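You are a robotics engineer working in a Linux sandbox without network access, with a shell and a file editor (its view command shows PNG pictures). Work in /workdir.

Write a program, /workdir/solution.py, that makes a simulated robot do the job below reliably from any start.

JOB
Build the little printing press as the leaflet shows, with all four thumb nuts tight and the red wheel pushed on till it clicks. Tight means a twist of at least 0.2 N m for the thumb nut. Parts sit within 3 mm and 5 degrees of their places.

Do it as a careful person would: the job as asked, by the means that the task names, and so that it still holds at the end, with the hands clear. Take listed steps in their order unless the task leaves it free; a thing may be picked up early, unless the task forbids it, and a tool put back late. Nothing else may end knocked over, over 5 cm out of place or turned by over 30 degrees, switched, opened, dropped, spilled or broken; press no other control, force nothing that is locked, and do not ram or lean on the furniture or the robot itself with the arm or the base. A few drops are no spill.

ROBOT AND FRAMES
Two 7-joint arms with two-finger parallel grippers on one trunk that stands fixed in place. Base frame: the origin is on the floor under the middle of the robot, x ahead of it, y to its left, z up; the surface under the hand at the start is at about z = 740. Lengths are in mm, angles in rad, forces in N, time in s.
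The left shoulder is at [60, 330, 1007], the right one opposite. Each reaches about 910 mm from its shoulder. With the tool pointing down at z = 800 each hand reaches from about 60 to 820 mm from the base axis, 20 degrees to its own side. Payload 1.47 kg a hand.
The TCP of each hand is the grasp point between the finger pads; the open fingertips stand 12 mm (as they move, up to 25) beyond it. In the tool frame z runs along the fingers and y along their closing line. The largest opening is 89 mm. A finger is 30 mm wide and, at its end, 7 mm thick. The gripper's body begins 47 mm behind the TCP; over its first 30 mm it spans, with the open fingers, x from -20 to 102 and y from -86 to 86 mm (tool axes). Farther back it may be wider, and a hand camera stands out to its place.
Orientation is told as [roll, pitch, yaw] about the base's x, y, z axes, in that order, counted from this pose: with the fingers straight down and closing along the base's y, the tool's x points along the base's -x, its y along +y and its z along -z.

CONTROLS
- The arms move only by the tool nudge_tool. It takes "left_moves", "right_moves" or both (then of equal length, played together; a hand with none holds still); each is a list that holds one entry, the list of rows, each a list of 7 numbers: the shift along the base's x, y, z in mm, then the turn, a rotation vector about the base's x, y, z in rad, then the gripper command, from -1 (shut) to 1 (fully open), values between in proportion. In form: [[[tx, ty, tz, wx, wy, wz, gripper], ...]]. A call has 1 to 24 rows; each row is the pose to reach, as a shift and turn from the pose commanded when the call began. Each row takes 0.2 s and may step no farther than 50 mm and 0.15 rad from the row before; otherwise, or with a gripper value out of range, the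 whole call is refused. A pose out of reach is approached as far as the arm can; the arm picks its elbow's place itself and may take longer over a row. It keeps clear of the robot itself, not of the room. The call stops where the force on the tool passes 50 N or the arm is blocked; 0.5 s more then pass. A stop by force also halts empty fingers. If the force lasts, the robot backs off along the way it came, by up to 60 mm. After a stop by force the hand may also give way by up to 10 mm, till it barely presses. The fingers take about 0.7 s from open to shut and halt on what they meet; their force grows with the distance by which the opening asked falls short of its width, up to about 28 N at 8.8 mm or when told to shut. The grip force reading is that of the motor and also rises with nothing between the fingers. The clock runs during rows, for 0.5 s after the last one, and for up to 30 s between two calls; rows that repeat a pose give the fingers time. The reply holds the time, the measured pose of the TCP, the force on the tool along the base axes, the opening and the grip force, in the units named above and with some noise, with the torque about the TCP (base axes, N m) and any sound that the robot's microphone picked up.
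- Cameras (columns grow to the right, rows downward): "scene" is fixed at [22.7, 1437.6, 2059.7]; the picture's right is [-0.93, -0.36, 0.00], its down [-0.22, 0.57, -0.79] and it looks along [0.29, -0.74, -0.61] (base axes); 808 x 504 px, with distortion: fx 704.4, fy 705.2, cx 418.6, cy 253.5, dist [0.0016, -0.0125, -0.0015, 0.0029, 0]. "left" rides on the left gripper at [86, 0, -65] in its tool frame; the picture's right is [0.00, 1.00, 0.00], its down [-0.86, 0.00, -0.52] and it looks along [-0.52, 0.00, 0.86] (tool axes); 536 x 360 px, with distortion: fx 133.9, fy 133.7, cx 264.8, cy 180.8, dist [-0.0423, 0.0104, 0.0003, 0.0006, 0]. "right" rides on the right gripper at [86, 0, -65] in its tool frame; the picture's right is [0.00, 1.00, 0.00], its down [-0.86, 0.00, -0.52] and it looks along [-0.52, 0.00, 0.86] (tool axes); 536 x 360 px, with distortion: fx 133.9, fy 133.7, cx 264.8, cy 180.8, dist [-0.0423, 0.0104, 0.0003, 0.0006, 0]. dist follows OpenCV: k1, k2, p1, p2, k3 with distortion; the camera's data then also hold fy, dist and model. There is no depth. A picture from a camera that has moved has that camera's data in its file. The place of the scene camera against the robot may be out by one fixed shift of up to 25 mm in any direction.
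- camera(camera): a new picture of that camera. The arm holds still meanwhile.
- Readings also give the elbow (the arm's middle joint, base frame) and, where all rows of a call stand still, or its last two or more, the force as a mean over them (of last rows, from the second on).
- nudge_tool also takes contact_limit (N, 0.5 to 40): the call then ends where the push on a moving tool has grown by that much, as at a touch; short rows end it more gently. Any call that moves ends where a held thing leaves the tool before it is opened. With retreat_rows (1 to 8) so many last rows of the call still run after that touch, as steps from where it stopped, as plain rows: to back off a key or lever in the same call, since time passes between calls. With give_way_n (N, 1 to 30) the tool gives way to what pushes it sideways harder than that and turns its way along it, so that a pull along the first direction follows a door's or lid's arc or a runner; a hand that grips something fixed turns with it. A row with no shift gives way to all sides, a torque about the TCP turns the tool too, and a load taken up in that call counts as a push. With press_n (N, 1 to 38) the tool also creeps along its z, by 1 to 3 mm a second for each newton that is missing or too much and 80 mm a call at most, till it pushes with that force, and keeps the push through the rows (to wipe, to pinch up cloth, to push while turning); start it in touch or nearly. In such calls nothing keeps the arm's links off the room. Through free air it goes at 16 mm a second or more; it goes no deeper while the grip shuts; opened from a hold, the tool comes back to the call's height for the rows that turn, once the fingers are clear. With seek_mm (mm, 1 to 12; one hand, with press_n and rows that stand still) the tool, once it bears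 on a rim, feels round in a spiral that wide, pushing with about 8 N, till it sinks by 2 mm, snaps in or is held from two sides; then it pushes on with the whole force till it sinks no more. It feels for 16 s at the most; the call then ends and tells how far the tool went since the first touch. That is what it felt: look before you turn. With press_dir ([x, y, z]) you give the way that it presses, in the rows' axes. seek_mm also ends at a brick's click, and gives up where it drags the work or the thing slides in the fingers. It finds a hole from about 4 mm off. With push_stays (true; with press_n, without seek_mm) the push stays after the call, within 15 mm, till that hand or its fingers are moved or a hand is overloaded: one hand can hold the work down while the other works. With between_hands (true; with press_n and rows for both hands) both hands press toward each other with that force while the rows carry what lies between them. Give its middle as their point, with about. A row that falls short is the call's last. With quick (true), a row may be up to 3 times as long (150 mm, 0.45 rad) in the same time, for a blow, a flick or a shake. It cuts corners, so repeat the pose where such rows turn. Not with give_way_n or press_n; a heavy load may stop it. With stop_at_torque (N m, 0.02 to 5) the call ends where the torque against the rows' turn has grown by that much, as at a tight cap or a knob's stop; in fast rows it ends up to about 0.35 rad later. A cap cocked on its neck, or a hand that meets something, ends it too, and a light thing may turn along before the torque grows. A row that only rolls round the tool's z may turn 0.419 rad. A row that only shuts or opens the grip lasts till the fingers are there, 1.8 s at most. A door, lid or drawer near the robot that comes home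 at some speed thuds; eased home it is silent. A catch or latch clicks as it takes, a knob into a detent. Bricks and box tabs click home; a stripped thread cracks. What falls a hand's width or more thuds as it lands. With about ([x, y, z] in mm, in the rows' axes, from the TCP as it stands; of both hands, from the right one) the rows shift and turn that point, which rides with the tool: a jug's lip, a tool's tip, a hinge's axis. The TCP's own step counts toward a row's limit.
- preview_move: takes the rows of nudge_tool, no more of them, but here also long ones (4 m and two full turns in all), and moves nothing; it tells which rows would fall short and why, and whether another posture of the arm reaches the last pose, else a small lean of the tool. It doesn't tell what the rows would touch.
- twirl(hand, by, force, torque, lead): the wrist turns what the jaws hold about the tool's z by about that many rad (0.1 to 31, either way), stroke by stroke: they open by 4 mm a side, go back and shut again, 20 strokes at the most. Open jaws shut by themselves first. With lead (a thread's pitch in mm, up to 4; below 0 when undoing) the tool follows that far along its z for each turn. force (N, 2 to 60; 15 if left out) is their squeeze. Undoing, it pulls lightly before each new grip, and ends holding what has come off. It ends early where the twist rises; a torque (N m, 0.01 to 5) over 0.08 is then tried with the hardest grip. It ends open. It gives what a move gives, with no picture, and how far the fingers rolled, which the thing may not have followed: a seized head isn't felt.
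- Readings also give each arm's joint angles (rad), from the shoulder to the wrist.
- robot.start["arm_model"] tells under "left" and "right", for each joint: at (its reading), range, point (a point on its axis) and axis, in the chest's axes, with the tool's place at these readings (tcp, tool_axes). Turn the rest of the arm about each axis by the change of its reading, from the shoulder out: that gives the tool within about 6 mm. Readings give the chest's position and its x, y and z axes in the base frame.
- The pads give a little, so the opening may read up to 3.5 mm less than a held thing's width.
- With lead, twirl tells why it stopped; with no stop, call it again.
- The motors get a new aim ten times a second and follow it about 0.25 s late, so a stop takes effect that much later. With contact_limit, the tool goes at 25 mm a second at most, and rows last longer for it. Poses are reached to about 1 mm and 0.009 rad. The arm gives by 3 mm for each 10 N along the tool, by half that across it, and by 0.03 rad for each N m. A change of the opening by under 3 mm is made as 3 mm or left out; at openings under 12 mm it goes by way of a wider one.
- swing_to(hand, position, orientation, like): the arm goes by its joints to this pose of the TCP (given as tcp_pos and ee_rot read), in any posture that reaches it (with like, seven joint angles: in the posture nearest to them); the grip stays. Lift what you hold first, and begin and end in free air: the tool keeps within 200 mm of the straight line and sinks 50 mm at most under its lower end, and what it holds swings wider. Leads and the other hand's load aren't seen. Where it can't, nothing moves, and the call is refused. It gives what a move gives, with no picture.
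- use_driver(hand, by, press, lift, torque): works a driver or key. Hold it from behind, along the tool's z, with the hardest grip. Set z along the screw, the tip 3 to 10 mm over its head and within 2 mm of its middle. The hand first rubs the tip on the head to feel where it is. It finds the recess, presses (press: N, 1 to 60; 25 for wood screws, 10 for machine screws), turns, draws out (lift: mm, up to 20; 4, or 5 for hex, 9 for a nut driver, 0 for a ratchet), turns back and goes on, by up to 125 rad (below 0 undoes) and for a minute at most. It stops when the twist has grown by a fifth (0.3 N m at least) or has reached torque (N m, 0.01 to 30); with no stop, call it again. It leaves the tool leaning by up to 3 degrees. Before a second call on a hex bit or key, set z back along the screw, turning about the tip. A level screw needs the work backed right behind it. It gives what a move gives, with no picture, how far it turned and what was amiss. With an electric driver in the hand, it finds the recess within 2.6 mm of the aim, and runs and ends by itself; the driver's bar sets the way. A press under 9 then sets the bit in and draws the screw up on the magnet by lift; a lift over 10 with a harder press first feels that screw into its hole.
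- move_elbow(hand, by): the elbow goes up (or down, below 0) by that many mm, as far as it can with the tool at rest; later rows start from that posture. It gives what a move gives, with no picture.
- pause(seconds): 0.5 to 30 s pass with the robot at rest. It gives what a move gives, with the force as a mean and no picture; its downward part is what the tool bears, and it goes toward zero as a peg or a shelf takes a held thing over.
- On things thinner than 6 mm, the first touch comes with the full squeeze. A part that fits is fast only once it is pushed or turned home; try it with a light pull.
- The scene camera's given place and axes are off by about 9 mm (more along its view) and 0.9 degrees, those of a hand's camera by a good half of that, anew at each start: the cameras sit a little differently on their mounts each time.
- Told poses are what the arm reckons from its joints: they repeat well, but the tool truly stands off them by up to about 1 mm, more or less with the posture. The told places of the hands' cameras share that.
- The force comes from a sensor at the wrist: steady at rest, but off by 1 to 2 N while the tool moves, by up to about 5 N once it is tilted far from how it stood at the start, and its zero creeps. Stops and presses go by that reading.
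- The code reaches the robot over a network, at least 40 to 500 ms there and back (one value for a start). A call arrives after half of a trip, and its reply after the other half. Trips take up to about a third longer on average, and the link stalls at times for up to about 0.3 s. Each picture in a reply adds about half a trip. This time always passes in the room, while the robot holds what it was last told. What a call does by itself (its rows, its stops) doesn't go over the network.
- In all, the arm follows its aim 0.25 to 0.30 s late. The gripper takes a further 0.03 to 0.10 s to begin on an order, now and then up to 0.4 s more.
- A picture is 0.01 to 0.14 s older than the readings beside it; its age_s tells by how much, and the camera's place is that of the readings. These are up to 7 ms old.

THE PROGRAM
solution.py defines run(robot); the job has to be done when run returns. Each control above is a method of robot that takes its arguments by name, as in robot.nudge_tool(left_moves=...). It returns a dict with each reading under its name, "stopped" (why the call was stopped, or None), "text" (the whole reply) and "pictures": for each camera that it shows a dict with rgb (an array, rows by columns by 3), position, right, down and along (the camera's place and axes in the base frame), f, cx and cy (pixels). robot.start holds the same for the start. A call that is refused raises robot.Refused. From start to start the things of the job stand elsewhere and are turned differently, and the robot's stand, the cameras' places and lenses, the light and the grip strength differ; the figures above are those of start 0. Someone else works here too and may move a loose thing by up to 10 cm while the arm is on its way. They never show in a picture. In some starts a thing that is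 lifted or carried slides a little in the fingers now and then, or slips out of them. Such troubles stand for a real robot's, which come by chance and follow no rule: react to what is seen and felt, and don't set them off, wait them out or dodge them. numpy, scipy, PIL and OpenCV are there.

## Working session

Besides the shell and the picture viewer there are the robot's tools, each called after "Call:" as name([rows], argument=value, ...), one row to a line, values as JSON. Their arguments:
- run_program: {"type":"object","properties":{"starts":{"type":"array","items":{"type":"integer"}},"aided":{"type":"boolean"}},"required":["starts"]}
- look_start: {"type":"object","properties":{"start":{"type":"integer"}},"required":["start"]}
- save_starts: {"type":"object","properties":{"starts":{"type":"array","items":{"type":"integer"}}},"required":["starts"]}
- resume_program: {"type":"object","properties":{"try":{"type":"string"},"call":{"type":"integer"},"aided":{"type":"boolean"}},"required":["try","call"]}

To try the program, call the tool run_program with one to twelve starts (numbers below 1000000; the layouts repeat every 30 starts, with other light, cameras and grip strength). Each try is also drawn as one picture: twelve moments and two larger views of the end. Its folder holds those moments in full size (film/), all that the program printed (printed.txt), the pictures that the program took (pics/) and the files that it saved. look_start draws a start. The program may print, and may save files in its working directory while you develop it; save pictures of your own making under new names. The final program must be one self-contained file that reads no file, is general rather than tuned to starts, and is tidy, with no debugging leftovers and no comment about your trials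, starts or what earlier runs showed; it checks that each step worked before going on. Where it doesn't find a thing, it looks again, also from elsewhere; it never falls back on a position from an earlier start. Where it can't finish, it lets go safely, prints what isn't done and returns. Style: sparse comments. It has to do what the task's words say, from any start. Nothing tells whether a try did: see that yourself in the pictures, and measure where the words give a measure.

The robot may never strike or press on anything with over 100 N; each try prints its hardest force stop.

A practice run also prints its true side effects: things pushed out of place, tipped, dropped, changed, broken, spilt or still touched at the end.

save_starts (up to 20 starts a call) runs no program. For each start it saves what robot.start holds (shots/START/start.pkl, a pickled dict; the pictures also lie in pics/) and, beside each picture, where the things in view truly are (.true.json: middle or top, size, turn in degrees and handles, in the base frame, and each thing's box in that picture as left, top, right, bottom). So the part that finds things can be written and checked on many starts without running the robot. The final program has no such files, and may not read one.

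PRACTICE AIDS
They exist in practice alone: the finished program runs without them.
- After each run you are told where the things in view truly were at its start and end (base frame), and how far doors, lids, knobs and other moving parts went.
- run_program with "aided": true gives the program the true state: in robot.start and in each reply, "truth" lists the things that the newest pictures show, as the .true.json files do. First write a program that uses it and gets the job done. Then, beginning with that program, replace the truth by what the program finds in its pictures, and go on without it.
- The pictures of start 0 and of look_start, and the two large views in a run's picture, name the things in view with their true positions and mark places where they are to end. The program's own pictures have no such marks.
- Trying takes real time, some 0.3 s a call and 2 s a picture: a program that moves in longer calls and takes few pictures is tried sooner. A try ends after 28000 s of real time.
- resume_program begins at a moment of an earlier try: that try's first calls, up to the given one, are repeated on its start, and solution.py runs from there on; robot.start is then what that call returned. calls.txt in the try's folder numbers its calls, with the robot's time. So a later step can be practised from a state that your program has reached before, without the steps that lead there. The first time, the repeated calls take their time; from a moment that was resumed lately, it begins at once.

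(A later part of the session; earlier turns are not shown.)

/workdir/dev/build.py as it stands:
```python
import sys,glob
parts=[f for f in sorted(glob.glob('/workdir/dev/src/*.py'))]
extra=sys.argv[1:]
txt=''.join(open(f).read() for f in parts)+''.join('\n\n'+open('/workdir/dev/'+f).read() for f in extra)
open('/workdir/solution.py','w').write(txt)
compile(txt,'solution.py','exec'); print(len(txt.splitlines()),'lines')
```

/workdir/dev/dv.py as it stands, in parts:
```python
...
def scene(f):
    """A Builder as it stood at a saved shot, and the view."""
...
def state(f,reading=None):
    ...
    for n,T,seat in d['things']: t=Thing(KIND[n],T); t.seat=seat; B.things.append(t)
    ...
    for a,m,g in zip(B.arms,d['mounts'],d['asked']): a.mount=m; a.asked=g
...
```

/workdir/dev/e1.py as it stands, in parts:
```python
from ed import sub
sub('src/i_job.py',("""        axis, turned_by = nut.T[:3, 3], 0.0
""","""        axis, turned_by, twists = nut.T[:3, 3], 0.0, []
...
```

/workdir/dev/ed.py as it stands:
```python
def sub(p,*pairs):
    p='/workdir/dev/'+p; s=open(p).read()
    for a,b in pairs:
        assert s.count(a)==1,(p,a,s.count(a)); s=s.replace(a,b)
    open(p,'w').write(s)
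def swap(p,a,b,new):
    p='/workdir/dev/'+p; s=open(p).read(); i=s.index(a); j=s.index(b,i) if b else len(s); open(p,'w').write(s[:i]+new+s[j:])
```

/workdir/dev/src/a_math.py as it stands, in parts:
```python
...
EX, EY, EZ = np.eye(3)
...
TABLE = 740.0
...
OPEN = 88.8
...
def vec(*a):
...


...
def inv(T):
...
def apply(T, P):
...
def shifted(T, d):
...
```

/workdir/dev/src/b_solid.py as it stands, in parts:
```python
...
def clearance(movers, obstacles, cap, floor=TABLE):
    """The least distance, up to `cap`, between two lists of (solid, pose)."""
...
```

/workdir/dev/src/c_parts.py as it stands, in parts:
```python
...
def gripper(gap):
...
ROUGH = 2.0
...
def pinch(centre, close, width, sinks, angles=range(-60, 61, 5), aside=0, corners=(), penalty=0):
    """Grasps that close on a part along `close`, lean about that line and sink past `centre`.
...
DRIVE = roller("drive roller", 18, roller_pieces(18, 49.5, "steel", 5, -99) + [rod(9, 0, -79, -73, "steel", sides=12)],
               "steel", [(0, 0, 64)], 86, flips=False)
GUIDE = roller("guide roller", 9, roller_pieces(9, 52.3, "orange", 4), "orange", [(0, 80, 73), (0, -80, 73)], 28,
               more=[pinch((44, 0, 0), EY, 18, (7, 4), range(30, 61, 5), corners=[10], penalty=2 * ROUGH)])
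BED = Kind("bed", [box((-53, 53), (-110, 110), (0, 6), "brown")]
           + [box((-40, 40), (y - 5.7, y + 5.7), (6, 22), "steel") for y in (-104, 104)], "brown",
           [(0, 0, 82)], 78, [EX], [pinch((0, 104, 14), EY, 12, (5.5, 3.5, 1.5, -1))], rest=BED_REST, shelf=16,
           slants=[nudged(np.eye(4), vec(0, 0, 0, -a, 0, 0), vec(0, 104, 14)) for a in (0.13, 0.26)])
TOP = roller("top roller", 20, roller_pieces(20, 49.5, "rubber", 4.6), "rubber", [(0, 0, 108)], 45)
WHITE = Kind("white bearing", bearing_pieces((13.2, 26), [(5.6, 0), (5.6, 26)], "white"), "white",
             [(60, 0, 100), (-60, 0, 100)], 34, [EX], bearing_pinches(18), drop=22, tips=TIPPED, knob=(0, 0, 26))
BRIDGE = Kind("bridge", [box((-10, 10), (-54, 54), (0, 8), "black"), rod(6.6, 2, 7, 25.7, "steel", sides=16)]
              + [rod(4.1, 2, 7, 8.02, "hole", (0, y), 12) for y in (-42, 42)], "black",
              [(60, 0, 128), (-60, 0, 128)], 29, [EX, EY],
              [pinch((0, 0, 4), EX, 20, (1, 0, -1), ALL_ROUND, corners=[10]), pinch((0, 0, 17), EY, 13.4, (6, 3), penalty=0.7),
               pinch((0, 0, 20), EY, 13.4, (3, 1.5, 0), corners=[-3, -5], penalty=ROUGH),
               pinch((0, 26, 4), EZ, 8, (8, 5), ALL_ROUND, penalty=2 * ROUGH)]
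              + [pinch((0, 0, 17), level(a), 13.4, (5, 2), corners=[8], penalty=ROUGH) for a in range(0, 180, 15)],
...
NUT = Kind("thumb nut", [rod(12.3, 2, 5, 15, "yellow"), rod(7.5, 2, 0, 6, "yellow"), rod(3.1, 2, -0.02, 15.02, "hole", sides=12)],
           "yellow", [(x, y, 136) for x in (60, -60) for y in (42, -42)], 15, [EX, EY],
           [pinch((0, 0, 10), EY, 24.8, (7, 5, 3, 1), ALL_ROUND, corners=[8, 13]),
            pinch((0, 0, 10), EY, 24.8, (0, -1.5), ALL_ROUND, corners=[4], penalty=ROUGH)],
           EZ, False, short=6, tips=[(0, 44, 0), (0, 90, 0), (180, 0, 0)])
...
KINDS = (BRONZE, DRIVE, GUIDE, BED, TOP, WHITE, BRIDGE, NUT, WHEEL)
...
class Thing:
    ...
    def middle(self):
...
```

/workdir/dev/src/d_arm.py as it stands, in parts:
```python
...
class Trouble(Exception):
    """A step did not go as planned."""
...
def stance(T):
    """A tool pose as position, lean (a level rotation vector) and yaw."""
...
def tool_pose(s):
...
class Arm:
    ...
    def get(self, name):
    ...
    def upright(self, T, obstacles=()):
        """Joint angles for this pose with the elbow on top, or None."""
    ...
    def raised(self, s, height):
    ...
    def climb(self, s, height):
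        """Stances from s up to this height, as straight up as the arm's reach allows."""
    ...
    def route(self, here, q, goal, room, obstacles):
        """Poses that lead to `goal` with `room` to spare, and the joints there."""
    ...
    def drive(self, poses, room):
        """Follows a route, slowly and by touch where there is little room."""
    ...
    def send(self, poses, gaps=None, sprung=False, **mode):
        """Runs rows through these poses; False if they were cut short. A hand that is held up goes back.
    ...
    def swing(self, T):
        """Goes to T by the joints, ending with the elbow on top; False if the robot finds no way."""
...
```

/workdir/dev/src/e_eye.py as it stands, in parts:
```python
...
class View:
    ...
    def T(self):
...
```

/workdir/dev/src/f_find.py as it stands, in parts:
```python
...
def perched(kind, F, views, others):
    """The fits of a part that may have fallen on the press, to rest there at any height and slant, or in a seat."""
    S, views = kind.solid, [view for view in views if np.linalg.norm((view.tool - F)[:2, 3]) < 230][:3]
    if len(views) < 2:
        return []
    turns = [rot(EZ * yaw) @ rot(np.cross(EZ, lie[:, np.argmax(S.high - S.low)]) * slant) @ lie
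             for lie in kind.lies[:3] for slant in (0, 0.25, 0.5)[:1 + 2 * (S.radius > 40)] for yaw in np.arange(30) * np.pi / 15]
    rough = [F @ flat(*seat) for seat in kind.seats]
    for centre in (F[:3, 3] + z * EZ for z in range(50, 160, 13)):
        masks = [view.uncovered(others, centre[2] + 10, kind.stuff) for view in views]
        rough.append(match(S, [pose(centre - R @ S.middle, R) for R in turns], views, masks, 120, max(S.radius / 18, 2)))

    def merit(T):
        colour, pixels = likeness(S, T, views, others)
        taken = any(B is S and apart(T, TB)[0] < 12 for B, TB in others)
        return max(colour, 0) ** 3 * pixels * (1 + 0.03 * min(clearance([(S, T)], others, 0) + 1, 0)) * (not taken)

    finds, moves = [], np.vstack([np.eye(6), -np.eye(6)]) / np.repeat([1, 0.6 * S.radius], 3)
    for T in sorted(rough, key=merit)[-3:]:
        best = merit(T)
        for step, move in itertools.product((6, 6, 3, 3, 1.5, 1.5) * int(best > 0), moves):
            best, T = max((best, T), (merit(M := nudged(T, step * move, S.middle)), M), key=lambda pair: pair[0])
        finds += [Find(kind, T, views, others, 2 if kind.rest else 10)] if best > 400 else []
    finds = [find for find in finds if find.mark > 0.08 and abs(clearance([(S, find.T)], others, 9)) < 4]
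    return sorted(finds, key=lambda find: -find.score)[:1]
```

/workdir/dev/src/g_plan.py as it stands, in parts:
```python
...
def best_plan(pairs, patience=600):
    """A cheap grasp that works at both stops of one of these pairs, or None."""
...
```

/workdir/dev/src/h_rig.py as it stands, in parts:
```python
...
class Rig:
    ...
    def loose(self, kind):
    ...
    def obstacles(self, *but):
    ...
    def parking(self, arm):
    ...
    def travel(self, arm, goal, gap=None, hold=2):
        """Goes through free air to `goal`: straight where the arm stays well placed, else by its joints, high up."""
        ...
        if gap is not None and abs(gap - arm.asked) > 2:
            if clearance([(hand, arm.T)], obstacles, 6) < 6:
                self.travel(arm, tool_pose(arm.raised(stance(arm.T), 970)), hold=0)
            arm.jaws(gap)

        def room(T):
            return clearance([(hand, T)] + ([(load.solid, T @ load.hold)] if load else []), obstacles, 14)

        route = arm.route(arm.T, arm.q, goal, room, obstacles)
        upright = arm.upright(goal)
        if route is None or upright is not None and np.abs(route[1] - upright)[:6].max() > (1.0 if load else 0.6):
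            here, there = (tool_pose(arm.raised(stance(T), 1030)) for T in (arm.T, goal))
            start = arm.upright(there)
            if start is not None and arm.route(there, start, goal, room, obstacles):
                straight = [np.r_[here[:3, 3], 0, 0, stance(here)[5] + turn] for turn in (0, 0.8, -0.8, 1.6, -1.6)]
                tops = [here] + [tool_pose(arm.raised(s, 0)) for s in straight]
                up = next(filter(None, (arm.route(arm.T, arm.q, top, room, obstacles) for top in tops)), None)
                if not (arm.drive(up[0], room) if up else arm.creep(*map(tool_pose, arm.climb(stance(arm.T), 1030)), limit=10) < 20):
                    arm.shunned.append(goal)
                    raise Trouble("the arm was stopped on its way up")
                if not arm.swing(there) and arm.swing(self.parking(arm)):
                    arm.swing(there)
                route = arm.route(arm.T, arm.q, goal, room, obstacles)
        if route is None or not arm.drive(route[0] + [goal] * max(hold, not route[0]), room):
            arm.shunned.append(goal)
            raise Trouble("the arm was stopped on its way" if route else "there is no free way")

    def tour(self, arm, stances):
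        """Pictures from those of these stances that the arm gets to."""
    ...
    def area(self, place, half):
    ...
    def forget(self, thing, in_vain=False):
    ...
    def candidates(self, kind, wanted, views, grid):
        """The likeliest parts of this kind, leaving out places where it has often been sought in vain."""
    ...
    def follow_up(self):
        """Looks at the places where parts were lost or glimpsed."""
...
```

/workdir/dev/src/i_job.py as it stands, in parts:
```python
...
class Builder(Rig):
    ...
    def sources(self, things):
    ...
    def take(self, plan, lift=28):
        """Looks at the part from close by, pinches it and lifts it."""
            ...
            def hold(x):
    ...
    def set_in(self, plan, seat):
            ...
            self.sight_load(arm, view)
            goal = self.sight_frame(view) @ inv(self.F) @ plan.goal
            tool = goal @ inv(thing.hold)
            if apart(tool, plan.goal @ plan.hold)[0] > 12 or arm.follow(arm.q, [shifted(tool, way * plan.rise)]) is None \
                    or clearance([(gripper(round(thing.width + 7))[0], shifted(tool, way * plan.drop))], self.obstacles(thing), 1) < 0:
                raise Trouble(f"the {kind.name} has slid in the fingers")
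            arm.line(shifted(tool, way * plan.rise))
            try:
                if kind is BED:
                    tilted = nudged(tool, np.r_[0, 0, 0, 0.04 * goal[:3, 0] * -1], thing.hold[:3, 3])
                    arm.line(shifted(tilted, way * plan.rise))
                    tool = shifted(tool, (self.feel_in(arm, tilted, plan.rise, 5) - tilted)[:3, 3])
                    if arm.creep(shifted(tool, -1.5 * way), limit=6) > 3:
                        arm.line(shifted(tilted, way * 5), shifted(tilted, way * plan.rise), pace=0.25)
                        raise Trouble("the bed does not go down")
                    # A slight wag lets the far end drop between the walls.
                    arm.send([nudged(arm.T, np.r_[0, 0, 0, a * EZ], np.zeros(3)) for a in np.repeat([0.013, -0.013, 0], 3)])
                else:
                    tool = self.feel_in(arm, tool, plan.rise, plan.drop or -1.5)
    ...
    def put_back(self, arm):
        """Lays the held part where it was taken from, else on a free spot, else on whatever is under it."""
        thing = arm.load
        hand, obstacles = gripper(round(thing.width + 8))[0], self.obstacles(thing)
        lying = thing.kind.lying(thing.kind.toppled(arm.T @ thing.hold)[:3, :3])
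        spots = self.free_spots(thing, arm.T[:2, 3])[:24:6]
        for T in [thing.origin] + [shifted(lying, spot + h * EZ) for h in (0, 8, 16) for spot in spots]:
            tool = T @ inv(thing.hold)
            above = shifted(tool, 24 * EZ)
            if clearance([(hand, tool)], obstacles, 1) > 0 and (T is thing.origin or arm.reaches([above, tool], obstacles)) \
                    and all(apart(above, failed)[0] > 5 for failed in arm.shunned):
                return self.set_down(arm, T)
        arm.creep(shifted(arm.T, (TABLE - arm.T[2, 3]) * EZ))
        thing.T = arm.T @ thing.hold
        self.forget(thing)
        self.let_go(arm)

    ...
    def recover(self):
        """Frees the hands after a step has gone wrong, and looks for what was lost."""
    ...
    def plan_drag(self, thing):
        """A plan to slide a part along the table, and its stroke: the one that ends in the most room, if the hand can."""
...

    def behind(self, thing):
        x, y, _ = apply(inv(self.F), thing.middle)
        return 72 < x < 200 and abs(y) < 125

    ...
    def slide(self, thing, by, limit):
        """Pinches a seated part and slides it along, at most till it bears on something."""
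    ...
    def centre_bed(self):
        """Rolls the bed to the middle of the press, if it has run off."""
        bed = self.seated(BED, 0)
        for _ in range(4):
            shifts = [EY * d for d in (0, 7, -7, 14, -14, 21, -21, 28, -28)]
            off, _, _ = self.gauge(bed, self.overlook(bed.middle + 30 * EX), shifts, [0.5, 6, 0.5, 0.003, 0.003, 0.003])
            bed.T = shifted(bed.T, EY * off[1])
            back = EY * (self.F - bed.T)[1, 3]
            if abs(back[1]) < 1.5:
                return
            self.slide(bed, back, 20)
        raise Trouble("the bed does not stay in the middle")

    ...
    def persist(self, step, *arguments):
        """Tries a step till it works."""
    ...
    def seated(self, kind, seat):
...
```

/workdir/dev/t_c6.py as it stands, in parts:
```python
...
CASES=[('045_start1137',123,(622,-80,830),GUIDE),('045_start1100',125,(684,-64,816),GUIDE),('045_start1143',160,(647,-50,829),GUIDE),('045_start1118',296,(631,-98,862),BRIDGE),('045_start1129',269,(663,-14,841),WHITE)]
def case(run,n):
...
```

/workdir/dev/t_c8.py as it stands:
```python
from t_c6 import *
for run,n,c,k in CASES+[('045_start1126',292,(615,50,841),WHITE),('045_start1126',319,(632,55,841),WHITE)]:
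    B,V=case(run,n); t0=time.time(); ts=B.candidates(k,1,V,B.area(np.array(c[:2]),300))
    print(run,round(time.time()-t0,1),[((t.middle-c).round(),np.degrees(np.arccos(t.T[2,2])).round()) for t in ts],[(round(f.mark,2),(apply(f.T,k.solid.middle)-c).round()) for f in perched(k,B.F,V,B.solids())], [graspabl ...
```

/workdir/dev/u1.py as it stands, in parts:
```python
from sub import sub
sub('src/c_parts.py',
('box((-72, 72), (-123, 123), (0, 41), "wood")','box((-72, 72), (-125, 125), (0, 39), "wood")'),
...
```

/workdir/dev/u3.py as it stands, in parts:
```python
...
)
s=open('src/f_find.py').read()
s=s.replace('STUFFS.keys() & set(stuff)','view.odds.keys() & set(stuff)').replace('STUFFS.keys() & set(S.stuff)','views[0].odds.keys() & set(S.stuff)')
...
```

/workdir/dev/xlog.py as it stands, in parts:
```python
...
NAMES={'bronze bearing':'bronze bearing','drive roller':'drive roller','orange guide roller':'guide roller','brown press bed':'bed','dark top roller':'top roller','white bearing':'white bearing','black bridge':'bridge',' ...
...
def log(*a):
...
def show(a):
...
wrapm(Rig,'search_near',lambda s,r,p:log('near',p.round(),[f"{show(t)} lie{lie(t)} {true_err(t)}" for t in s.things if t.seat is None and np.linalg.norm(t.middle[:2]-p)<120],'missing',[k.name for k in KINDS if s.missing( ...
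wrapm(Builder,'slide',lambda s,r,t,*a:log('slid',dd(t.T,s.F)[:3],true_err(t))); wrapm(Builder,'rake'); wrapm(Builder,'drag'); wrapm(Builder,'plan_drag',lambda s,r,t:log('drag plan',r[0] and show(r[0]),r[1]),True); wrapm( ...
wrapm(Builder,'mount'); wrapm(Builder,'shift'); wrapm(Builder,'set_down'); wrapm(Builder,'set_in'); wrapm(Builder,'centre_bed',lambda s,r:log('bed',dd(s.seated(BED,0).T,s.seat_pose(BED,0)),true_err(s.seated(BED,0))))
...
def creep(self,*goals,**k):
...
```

View /tmp/a.png

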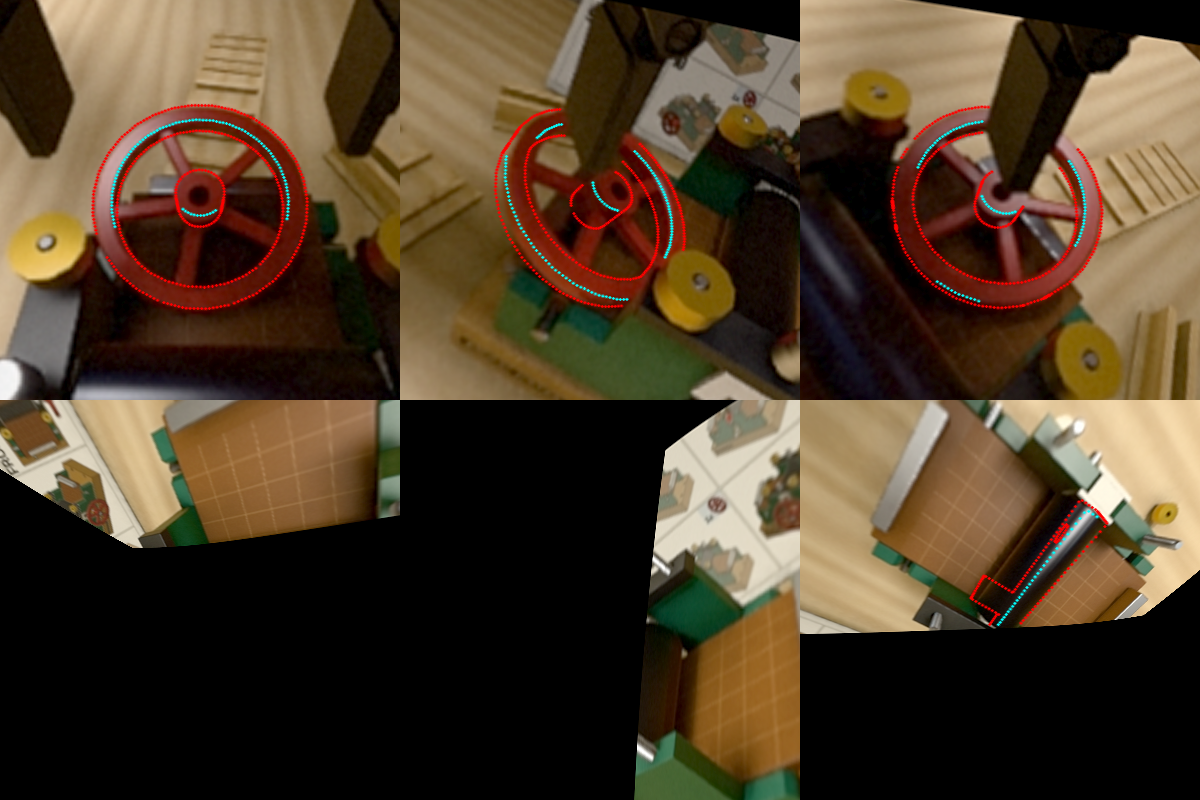

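```bash
cd /workdir/dev; export OMP_NUM_THREADS=1 OPENBLAS_NUM_THREADS=1; cat > /tmp/e.py <<'E'
import sys; sys.path.insert(0,'/workdir/dev')
from ed import *
sub('src/f_find.py',('if find.mark > 0.08 and abs(clearance','if find.mark > 0.08 and len(find.views) > 1 and abs(clearance'))
sub('src/c_parts.py',('''corners=[10], penalty=2 * ROUGH)])
BED''','''corners=[10], penalty=2 * ROUGH)]
               + [pinch((x, 0, 0), EY, 18, (3, 1), range(-60, 61, 10), corners=[10], penalty=2 * ROUGH) for x in (18, 36)])
BED'''),('''               pinch((0, 26, 4), EZ, 8''','''               pinch((0, 28, 4), EX, 20, (0,), range(-180, 180, 10), corners=[10], penalty=2 * ROUGH),
               pinch((0, 26, 4), EZ, 8'''))
E
python /tmp/e.py; python t_c8.py; cat > t_c13.py <<'E'
from t_c6 import *
for i,st in ((1,'045_start1100/state_0125'),(4,'045_start1129/state_0269')):
    run,n,c,k=CASES[i]
    B0,V=case(run,n); t=B0.candidates(k,1,V,B0.area(np.array(c[:2]),300))[0]
    B=state(st); B.things=[u for u in B.things if not(u.kind is k and u.seat is None)]+[t]
    t0=time.time(); p=best_plan([(s,s) for s in B.sources([t])]); print(p and (p.hold[:3,3],stance(t.T@p.turn@p.hold)),time.time()-t0)
    p,s=B.plan_drag(t); print('drag',p and p.width,s,time.time()-t0)
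E
python t_c13.py
```

```text
045_start1137 4.7 [(array([-0.,  0., -1.]), np.float64(21.0))] [(0.33, array([-0.,  0., -1.]))] [True]
045_start1100 4.3 [(array([ 2., -1., -1.]), np.float64(29.0))] [(0.38, array([ 2., -1., -1.]))] [False]
045_start1143 4.8 [(array([ 1.,  2., -0.]), np.float64(12.0))] [(0.4, array([ 1.,  2., -0.]))] [True]
045_start1118 12.8 [(array([-0., -1., -0.]), np.float64(24.0))] [(0.12, array([-0., -1., -0.]))] [True]
045_start1129 2.5 [(array([ 0., -0., -0.]), np.float64(0.0))] [] [False]
045_start1126 4.8 [(array([ 0.,  1., -0.]), np.float64(180.0))] [(0.27, array([-2.,  5., -4.]))] [False]
045_start1126 1.4 [(array([-0.,  1., -0.]), np.float64(180.0))] [(0.4, array([-0.,  1., -0.]))] [True]
None 0.8659114837646484
drag None None 1.3780086040496826
None 0.1437380313873291
drag None None 17.60244870185852
```

```bash
cd /workdir/dev; awk '$1>=100 && $1<=275' ../runs/045_start1098/log.txt | grep -v "creep\|frame \[\|load\|examine\|swing" | cut -c1-190 | head -70
```

```text
 111    290   put_back left
 111    290     set_down left
 111    290       !! Trouble there is no free way
 111    290 put_back left
 112    296   forget guide roller@[800.  -3. 811.]
 114    300 search_near [800.  -3.]
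 121    314   near [800.  -3.] ['guide roller@[761.  75. 749.] lie0 truth-est [-1.  1.  0.]', 'thumb nut@[812.   7. 748.] lie0 truth-est [ 0.3 -0.2 -0.5]'] missing []
 121    314 shift
 121    314   take <left thumb nut@[812.   7. 748.] w24.8 gap49 d0 [-31. -17. -61.]->[ 34.   7. 102.]>
 129    341     held gap 23.1 truth-est [-0.6 -0.1 27.4]
 129    341   set_down left 0.0
 137    365 shift
 137    365 mount bronze bearing 0
 137    365   take <right bronze bearing@[ 506. -374.  750.] w18.7 gap43 d36 [-10. -11. -40.]->[15.  0. 90.]>
 147    391     forget bronze bearing@[ 506. -373.  750.] True
 147    391     !! Trouble the bronze bearing was missed
 147    391 search_near [ 506. -373.]
 154    403   near [ 506. -373.] ['bronze bearing@[ 431. -360.  750.] lie0 truth-est [ 0.7 -0.9  0.3]'] missing []
 154    403 mount bronze bearing 0
 154    403   take <right bronze bearing@[ 431. -360.  750.] w18.7 gap43 d36 [ 10.  12. 140.]->[15.  0. 90.]>
 160    420     held gap 18.9 truth-est [ 0.5 -0.4 29.5]
 160    420   set_in <right bronze bearing@[ 432. -361.  750.] w18.7 gap43 d36 [  9.  12. 141.]->[15.  0. 90.]> 0
 174    449 gauge [-0.5 -0.3 -3.6] 0.57 2.5 truth-est [ 0.  -0.5  0. ]
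 174    449 mount bronze bearing 1
 174    449   take <right bronze bearing@[ 606. -216.  750.] w18.7 gap43 d2 [ -0.   0. 174.]->[ -0.   0. -90.]>
 181    466     held gap 18.9 truth-est [-0.3  0.5 28.3]
 181    466   set_in <right bronze bearing@[ 606. -217.  750.] w18.7 gap43 d2 [ -0.   0. 174.]->[ -0.   0. -90.]> 1
 197    500 gauge [ 0.2  0.3 -0.1] 0.58 2.4 truth-est [ 0.  -0.5 -0. ]
 197    500 mount drive roller 0
 197    500   take <left drive roller@[662. 198. 766.] w36 gap60 d0 [ -0.   0. 179.]->[ -0.   0. 180.]>
 204    519     held gap 36.0 truth-est [ 0.5 -0.2 28.4]
 204    519   set_in <left drive roller@[661. 198. 766.] w36 gap60 d0 [ -0.  -0. 179.]->[ -0.   0. 180.]> 0
 214    541 gauge [-0.1  0.8  1.3] 0.35 1.5 truth-est [-0.7  0.5 -0. ]
 214    541 take <left guide roller@[680. 389. 757.] w18 gap42 d42 [  0.  -0. 179.]->[  0.  -0. 179.]>
 220    555   held gap 17.8 truth-est [ 1.3 -0.2 28.4]
 223    564 DROP guide roller@[646.  -2. 916.]
 223    564 forget guide roller@[646.  -2. 916.]
 223    564 search_near [646.  -2.]
 232    579   near [646.  -2.] ['guide roller@[670.  95. 788.] lie0 truth-est [-0.5 -0.3  1.2]'] missing []
 232    579 TRUE [([760.0, 76.0, 749.0], 90), ([670.0, 95.0, 789.0], 90)]
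 232    579 mount guide roller 0
 232    579   take <left guide roller@[670.  95. 788.] w18 gap28 d0 [ -0.  -6. -93.]->[ -0.   0. 180.]>
 240    598     held gap 17.8 truth-est [ 0.9 -0.1 29.1]
 240    598   set_in <left guide roller@[670.  95. 788.] w18 gap28 d0 [ -0.  -6. -92.]->[ -0.   0. 180.]> 0
 252    619 gauge [ 0.5 -0.  -0.1] 0.68 2.5 truth-est [ 0.  -0.5  0. ]
 252    619 mount guide roller 1
 252    619   shift
 252    619   make_room guide roller@[761.  75. 749.]
 252    619   rake guide roller@[761.  75. 749.]
 252    619   drag guide roller@[761.  75. 749.]
 252    619     drag plan None None
 252    619   forget guide roller@[761.  75. 749.] True
 252    619   !! Trouble no guide roller can be taken
 252    619 search_near [761.  75.]
 261    638   near [761.  75.] ['guide roller@[761.  76. 749.] lie0 truth-est [-0.7  0.2  0. ]'] missing []
 261    638 mount guide roller 1
 261    638   shift
 261    638   make_room guide roller@[761.  76. 749.]
 261    638   rake guide roller@[761.  76. 749.]
 261    638   drag guide roller@[761.  76. 749.]
 261    638     drag plan None None
 261    638   forget guide roller@[761.  76. 749.] True
 261    638   !! Trouble no guide roller can be taken
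 261    638 search_near [761.  76.]
 267    653   near [761.  76.] ['guide roller@[761.  76. 749.] lie0 truth-est [-0.7  0.3 -0.1]'] missing []
 267    653 mount guide roller 1
 267    653   shift
 267    653   make_room guide roller@[761.  76. 749.]
 267    653   rake guide roller@[761.  76. 749.]
 267    653   drag guide roller@[761.  76. 749.]
```

```bash
cd /workdir/dev; awk '$1>=20 && $1<=114' ../runs/045_start1098/log.txt | cut -c1-200; grep -l "no free way" ../runs/0[34]*/log.txt; grep -c "rake" ../runs/04[0-2]*/log.txt | grep -v ":0"
```

```text
  29     51   F [649.95   0.48 740.01] -0.02 [212. -27.] 16 things []
  29     51 shift
  29     51   take <right bridge@[793. -91. 753.] w13.4 gap37 d0 [   6.  -14. -154.]->[ -8. -13. 150.]>
  32     73     examine 0.54 [ 0.1 -0.4  0.1  0.   0.   0. ] truth-est [0.  0.2 0.2]
  33     79     creep [-0.7 -0.4 -0.3] [0.2 0.  0.4] 
  35     82     held gap 13.6 truth-est [ 0.   0.2 27.2]
  35     82   set_down right 0.0
  38     90     load 0.57 [-0.6 -0.3 -0.5  0.   0.1  0.1] truth-est [-0.3 -0.1  0.1]
  40     94     creep [-0.   1.1  4.1] [0.2 0.  0.5] STOP
  42     99 shift
  42     99 make_room thumb nut@[769.  67. 747.]
  42     99 make_room thumb nut@[770.  -3. 747.]
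  42     99 rake thumb nut@[769.  67. 747.]
  42     99   take <left guide roller@[680. 391. 757.] w18 gap42 d0 [ -1. -30. 179.]->[-39. -40. -36.]>
  44    114     swing right
  48    121     examine 0.29 [-0.2 -0.8  0.2 -0.  -0.   0.2] truth-est [ 0.5  0.2 -0. ]
  49    126     creep [ 0.6 -0.5 -0.1] [ 0.   0.2 -0.1] 
  51    130     held gap 17.8 truth-est [-0.5  0.2 28. ]
  54    139   load 0.85 [-0.5 -0.3 -0.1  0.1  0.1 -0.1] truth-est [ 0.3 -0.4 -0.2]
  56    145   creep [-0.5  0.1 -0.1] [ 0.  -0.2 -0.1] 
  57    148   creep [-0.  -0.3 -0.1] [0.  0.1 0. ] 
  60    151   examine 0.39 [ 3.2  3.5  0.1 -0.  -0.   1. ] truth-est [-0.3 -0.  -0.6]
  60    151   put_back left
  60    151     set_down left
  63    162       load 0.75 [ 0.4  0.6 -0.2  0.   0.1 -0.1] truth-est [ 0. -0. -0.]
  65    166       creep [ 0.8 -1.2  4. ] [0.  0.1 0.6] STOP
  67    170 shift
  67    170   take <left thumb nut@[788.  75. 748.] w24.8 gap35 d0 [ -9. -12. 144.]->[  0. -15. 180.]>
  71    180     examine -0.04 [-0.1  0.3  0.1 -0.  -0.  -0. ] truth-est [-0.2 -0.3 -0.6]
  72    186     creep [ 1.   0.1 -0.6] [0.  0.  0.1] 
  74    189     held gap 24.8 truth-est [-0.2  0.7 28.4]
  74    189   set_down left 0.0
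  78    199     load 0.5 [-0.6  0.3 -0.3  0.  -0.1  0. ] truth-est [ 1.   0.5 -0.3]
  80    203     creep [0.5 0.3 4.2] [-0.1  0.4  1.1] STOP
  82    207 shift
  82    207 make_room thumb nut@[770.  -3. 747.]
  82    207 rake thumb nut@[770.  -3. 747.]
  82    207   take <left guide roller@[679. 340. 756.] w18 gap28 d0 [ -1. -30.  -1.]->[  0. -41. 180.]>
  86    229     examine 0.46 [ 0.3 -0.7  0.3 -0.   0.   0. ] truth-est [-0.4  0.3  0.2]
  87    234     creep [-0.2 -0.5 -1.1] [ 0.2 -0.1 -0.2] 
  89    238     held gap 17.8 truth-est [-0.4  0.3 28.2]
  95    256   load 0.62 [-0.1  0.1  0.2 -0.1  0.4 -0.1] truth-est [-0.3 -0.9  0.8]
  97    261   creep [-0.4 -0.2 -0.2] [0.  0.1 0. ] 
  98    265   creep [0.2 0.3 0.3] [-0.1 -0.1  0.1] 
 101    269   examine -0.57 [0. 0. 0. 0. 0. 0.] truth-est [ 8.2  6.9 -0.4]
 103    276   swing left
 105    278   load 0.54 [ 1.   0.2 -0.1  0.  -0.3  0. ] truth-est [-0.1  0.2  0.1]
 107    283   creep [ 0.3 -0.2 -0.4] [0.2 0.  0.2] 
 108    286   creep [0.2 0.1 0.6] [-0.4 -0.1 -0.2] 
 111    290   examine -0.39 [0. 0. 0. 0. 0. 0.] truth-est [ 1.3  9.9 -0.4]
 111    290   put_back left
 111    290     set_down left
 111    290       !! Trouble there is no free way
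 111    290 put_back left
 112    296   creep [  0.    0.3 125. ] [-0.1 -0.1  1. ] STOP
 112    296   forget guide roller@[800.  -3. 811.]
 114    300 search_near [800.  -3.]
../runs/034_start1026/log.txt
../runs/036_start1078/log.txt
../runs/037_start1096/log.txt
../runs/040_start1116/log.txt
../runs/044_start1111/log.txt
../runs/045_start1098/log.txt
../runs/045_start1126/log.txt
../runs/040_start1110/log.txt:1
../runs/040_start1111/log.txt:4
../runs/040_start1113/log.txt:1
../runs/040_start1121/log.txt:1
../runs/041_start1126/log.txt:1
../runs/041_start1128/log.txt:2
../runs/042_start1138/log.txt:1
../runs/042_start1140/log.txt:1
../runs/042_start1143/log.txt:1
```

```bash
cd /workdir/dev; export OMP_NUM_THREADS=1 OPENBLAS_NUM_THREADS=1; for r in 034_start1026 036_start1078 037_start1096 040_start1116 044_start1111 045_start1126; do echo == $r; grep -B3 -A4 "no free way" ../runs/$r/log.txt | cut -c1-150 | head -9; done; cat > t_c14.py <<'E'
from dv import *
B,a,v=scene('045_start1098/shot_0111'); S0=state('045_start1098/state_0029'); B.rests=S0.rests; B.slots=S0.slots
B1,a1,_=scene('045_start1098/shot_0086'); 
t=a.load; print(t.kind.name,t.hold[:3,3],stance(a.T),a.q,a.limits.T)
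src=min(B1.loose(GUIDE),key=lambda t:np.linalg.norm(t.middle-(679,340,756))).T
hand,obst=gripper(18)[0],B.obstacles(t)
def room(T): return clearance([(hand,T),(t.solid,T@t.hold)],obst,14)
print('room here',room(a.T))
goal=min((shifted(src@M,24*EZ)@inv(t.hold) for M in GUIDE.turns),key=lambda T:np.abs(np.degrees(stance(T)[3:])-(-1,-30,-1)).sum())
print(stance(goal),room(goal))
print('direct',a.route(a.T,a.q,goal,room,obst) is not None,a.upright(goal))
here,there=(tool_pose(a.raised(stance(T),1030)) for T in (a.T,goal))
st=a.upright(there); print('start',st,st is not None and a.route(there,st,goal,room,obst) is not None)
straight=[np.r_[here[:3,3],0,0,stance(here)[5]+turn] for turn in (0,0.8,-0.8,1.6,-1.6)]
print([a.route(a.T,a.q,top,room,obst) is not None for top in [here]+[tool_pose(a.raised(s,0)) for s in straight]])
E
python t_c14.py; sed -n 108,115p ../runs/045_start1098/calls.txt | cut -c1-200
```

```text
== 034_start1026
 528   1510 gauge [ 0.7  0.1 -1.2] 0.61 2.9 
 528   1510 push_home wheel@[ 558. -299.  804.]
 528   1510   push right [   0.  -60. -180.]
 529   1512   !! Trouble there is no free way
 530   1512 frame [0.  0.1 0.1]
 530   1512 gauge [ 0.6  0.1 -1.1] 0.61 2.9 
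 530   1512 push_home wheel@[ 558. -299.  804.]
 530   1512   push left [  0. -45.   0.]
== 036_start1078
 262    629     !! Trouble the bed does not go in
 262    629 put_back right
 262    629   set_down right
 262    629     !! Trouble there is no free way
 262    629 put_back right
 262    629   set_down right
 266    639     load 0.31 [-0.2 -0.2  0.4 -0.2  0.1 -0.1] 
 268    644     creep [0.2 0.3 6.5] [-0.2  0.1  0.6] STOP
== 037_start1096
  25     49 rake thumb nut@[791. 120. 747.]
  25     49   take <left guide roller@[611. 476. 757.] w18 gap28 d0 [  9. -29.  16.]->[-60.  -3.  87.]>
  27     68     swing right
  29     70     !! Trouble there is no free way
  29     70 shift
  29     70 make_room thumb nut@[791. 120. 747.]
  29     70 rake thumb nut@[791. 120. 747.]
  29     70   take <left guide roller@[611. 476. 757.] w18 gap42 d0 [  11.  -38. -164.]->[-24. -35. -28.]>
== 040_start1116
 541   1654 gauge [ 0.7 -0.1 -1. ] 0.65 2.9 
 541   1654 push_home wheel@[ 559. -300.  804.]
 541   1654   push right [   0.  -60. -180.]
 542   1657   !! Trouble there is no free way
 543   1657 frame [-0.1 -0.1  0.2]
 543   1657 gauge [ 0.6 -0.1 -1.2] 0.66 2.9 
 543   1657 push_home wheel@[ 559. -300.  804.]
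 543   1657   push left [  0. -45.   0.]
== 044_start1111
  56    148       creep [ 0.   0.  -0.4] [-0.4  0.4 -0.2] 
  58    152       held gap 35.3 truth-est [ 0.4 -0.3 28.2]
  58    152     set_down right 6.0
  58    152       !! Trouble there is no free way
  58    152 put_back right
  58    152   set_down right
  60    155     load 0.61 [-0.8  0.1 -0.4  0.  -0.1  0. ] truth-est [ 0.  -0.6  0.5]
  62    159     creep [0.4 0.  4.4] [0.  0.3 0.8] STOP
--
== 045_start1126
  25     44 rake thumb nut@[791. 121. 747.]
  25     44   take <left guide roller@[612. 475. 757.] w18 gap28 d0 [  9. -29.  17.]->[-60.  -3.  87.]>
  27     69     swing right
  29     71     !! Trouble there is no free way
  29     71 shift
  29     71 make_room thumb nut@[791. 121. 747.]
  29     71 rake thumb nut@[791. 121. 747.]
  29     71   take <left guide roller@[612. 475. 757.] w18 gap42 d0 [   9.  -29. -163.]->[-27. -34. -25.]>
guide roller [-37.79   0.29  42.52] [800.9   13.5  910.5   -0.94  -0.32   2.07] [ 0.2   1.02  0.09  0.97  1.07  0.85 -1.47] [[-3.05 -2.02 -3.05 -0.05 -3.05 -1.66 -3.05]
 [ 3.05  2.06  3.05  3.16  3.05  3.11  3.05]]
room here 14
[625.07 341.16 798.33  -0.01  -0.52  -0.02] 14
direct False [-0.26  0.43  0.11  2.24 -0.84 -0.06 -2.48]
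start None False
[True, True, True, True, True, True]
108 286.5 s nudge_tool
109 288.8 s nudge_tool
110 289.9 s nudge_tool
111 290.1 s camera
112 296.2 s nudge_tool
113 297.3 s nudge_tool
114 300.2 s nudge_tool
115 301.6 s nudge_tool
```

```bash
cd /workdir/dev; export OMP_NUM_THREADS=1 OPENBLAS_NUM_THREADS=1; cat > /tmp/e.py <<'E'
import sys; sys.path.insert(0,'/workdir/dev')
from ed import *
swap('src/h_rig.py','''        route = arm.route(arm.T, arm.q, goal, room, obstacles)
        upright''','''        if route is None or not arm.drive(route[0]''','''        def tops(T):
            high = arm.raised(stance(T), 1030)
            straight = [arm.raised(np.r_[high[:3], 0, 0, high[5] + turn], 0) for turn in (0, 0.8, -0.8, 1.6, -1.6)]
            return [tool_pose(s) for s in (high, *straight)]

        def leads_on(T):
            q = arm.upright(T)
            return q is not None and arm.route(T, q, goal, room, obstacles)

        route = arm.route(arm.T, arm.q, goal, room, obstacles)
        upright = arm.upright(goal)
        if route is None or upright is not None and np.abs(route[1] - upright)[:6].max() > (1.0 if load else 0.6):
            there = next(filter(leads_on, tops(goal)[:1 if route else None]), None)
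            if there is not None:
                up = next(filter(None, (arm.route(arm.T, arm.q, top, room, obstacles) for top in tops(arm.T))), None)
                if not (arm.drive(up[0], room) if up else arm.creep(*map(tool_pose, arm.climb(stance(arm.T), 1030)), limit=10) < 20):
                    arm.shunned.append(goal)
                    raise Trouble("the arm was stopped on its way up")
                if not arm.swing(there) and arm.swing(self.parking(arm)):
                    arm.swing(there)
                route = arm.route(arm.T, arm.q, goal, room, obstacles)
''')
sub('src/i_job.py',('''else on a free spot, else on whatever is under it."""''','''else on a free spot; else it is let go there as it hangs."""'''),('''        arm.creep(shifted(arm.T, (TABLE - arm.T[2, 3]) * EZ))
''','''        next(self.tour(arm, [(*spot[:2], 930, 0, 0, yaw * arm.side) for spot in spots for yaw in (1.57, 0.5)]), None)
        arm.creep(shifted(arm.T, (TABLE - arm.T[2, 3]) * EZ))
'''),('''    def behind(self, thing):''','''    def roll_out(self, thing):
        """Rolls the bed out with a part that has fallen on it, away from the top roller and the high walls."""
        bed, y = self.seated(BED, 0), thing.middle[1] - self.F[1, 3]
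        if bed is None or thing.floor < TABLE + 85:
            return False
        by = np.clip(np.copysign(80, y) - y + (bed.T - self.F)[1, 3], -45, 45) - (bed.T - self.F)[1, 3]
        if by * np.sign(y) < 10:
            return False
        self.slide(bed, by * EY, 20)
        self.forget(thing)
        self.follow_up()
        return True

    def behind(self, thing):'''),('''        return any(map(self.make_room, parts)) or any(map(self.rake, filter(self.behind, parts))) \\
''','''        return any(map(self.make_room, parts)) or any(map(self.roll_out, parts)) or any(map(self.rake, filter(self.behind, parts))) \\
'''),('''        if kind is BED:
            self.centre_bed()
        elif kind is NUT:''','''        bed = self.seated(BED, 0)
        if kind is BED or bed and abs(bed.T - self.F)[1, 3] > 8:
            self.centre_bed()
        if kind is NUT:'''))
E
python /tmp/e.py; cat >> t_c14.py <<'E'
high=a.raised(stance(goal),1030)
for turn in (0,0.8,-0.8,1.6,-1.6):
    T=tool_pose(a.raised(np.r_[high[:3],0,0,high[5]+turn],0)); q=a.upright(T); print(turn,q,q is not None and a.route(T,q,goal,room,obst) is not None)
E
python t_c14.py | tail -5; sed -i "s/wrapm(Builder,'make_room')/wrapm(Builder,'make_room'); wrapm(Builder,'roll_out',lambda s,r,t:r and log('rolled out'),True)/" xlog.py; cat > x7.py <<'E'
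def drop_in(self,kind,rng,z=(185,200),xs=35,ys=70,seat=None):
    plan=best_plan([(s,s) for s in self.sources(self.loose(kind))])
    if not plan: return []
    arm=plan.arm; t=plan.thing
    self.take(plan)
    p=apply(self.F,vec(rng.uniform(-xs,xs),rng.uniform(-ys,ys),rng.uniform(*z)))
    self.travel(arm,tool_pose(arm.raised(vec(*p,0,0,arm.side*rng.uniform(0.5,1.6)),0)))
    arm.load=None; arm.send([arm.T]*3,min(OPEN,plan.width+12)); t.T=arm.T@t.hold
    log('DROP',show(t)); self.forget(t); self.follow_up()
    log('TRUE',[(u['centre'],u['tilt']) for u in self.reading['truth'] if NAMES.get(u['name'])==kind.name])
def build(self):
    self.persist(self.survey); self.persist(self.search, KINDS); self.persist(self.clear_site)
    rng=np.random.default_rng(int(abs(self.F[1,3])*1000)%9973+1)
    todo=[(k,rng.integers(len(k.seats))) for k in (GUIDE,WHITE,BRIDGE)]+[(NUT,0)]+[[(TOP,0)],[(DRIVE,0)],[],[]][rng.integers(4)]
    while self.open:
        kind,seat=self.open[0]
        if (kind,seat) in todo:
            try: self.recover(); drop_in(self,kind,rng,z=(193,200),xs=60,ys=90)
            except Trouble as e: log('!!',e)
            if kind is NUT:
                for t in self.loose(NUT):
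                    if t.floor<TABLE+30 and any(u.floor>TABLE+30 for u in self.loose(NUT)): t.seat=9
        try: self.persist(self.fit,*self.open[0])
        except Stuck as e:
            log('FAILED',kind.name,e); raise
        self.open.pop(0)
        if kind is NUT: break
    log('end')
Builder.build=build
Builder.tighten=lambda s,t:None
E
python build.py xlog.py x7.py
```

```text
0 None False
0.8 [-0.02  0.31  0.    1.47 -0.    1.37 -2.38] False
-0.8 [-0.02  0.31  0.    1.47 -0.    1.37  2.3 ] True
1.6 [-0.02  0.31  0.    1.47 -0.    1.37 -1.58] True
-1.6 [-0.02  0.31  0.    1.47  0.    1.37  1.5 ] True
2324 lines
```

```bash
cd /workdir/dev; grep -n -A16 "def fit(self, kind" src/i_job.py
```

```text
660:    def fit(self, kind, seat):
661-        if kind is WHITE and not self.seated(kind, seat):
662-            # The top roller has to stand aside for the bearing to pass.
663-            self.slide(self.seated(TOP, 0), -7 * np.sign(kind.seats[seat][0]) * self.F[:3, 0], 10)
664-        thing = self.seated(kind, seat) or self.mount(kind, seat)
665-        self.confirm(thing)
666-        bed = self.seated(BED, 0)
667-        if kind is BED or bed and abs(bed.T - self.F)[1, 3] > 8:
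668-            self.centre_bed()
669-        if kind is NUT:
670-            self.tighten(thing)
671-        elif kind.knob is not None:
672-            self.push_home(thing)
673-
674-    def finish(self):
675-        """Centres the bed, which the wheel may have moved, and makes sure that the wheel has stayed on."""
676-        self.centre_bed()
```

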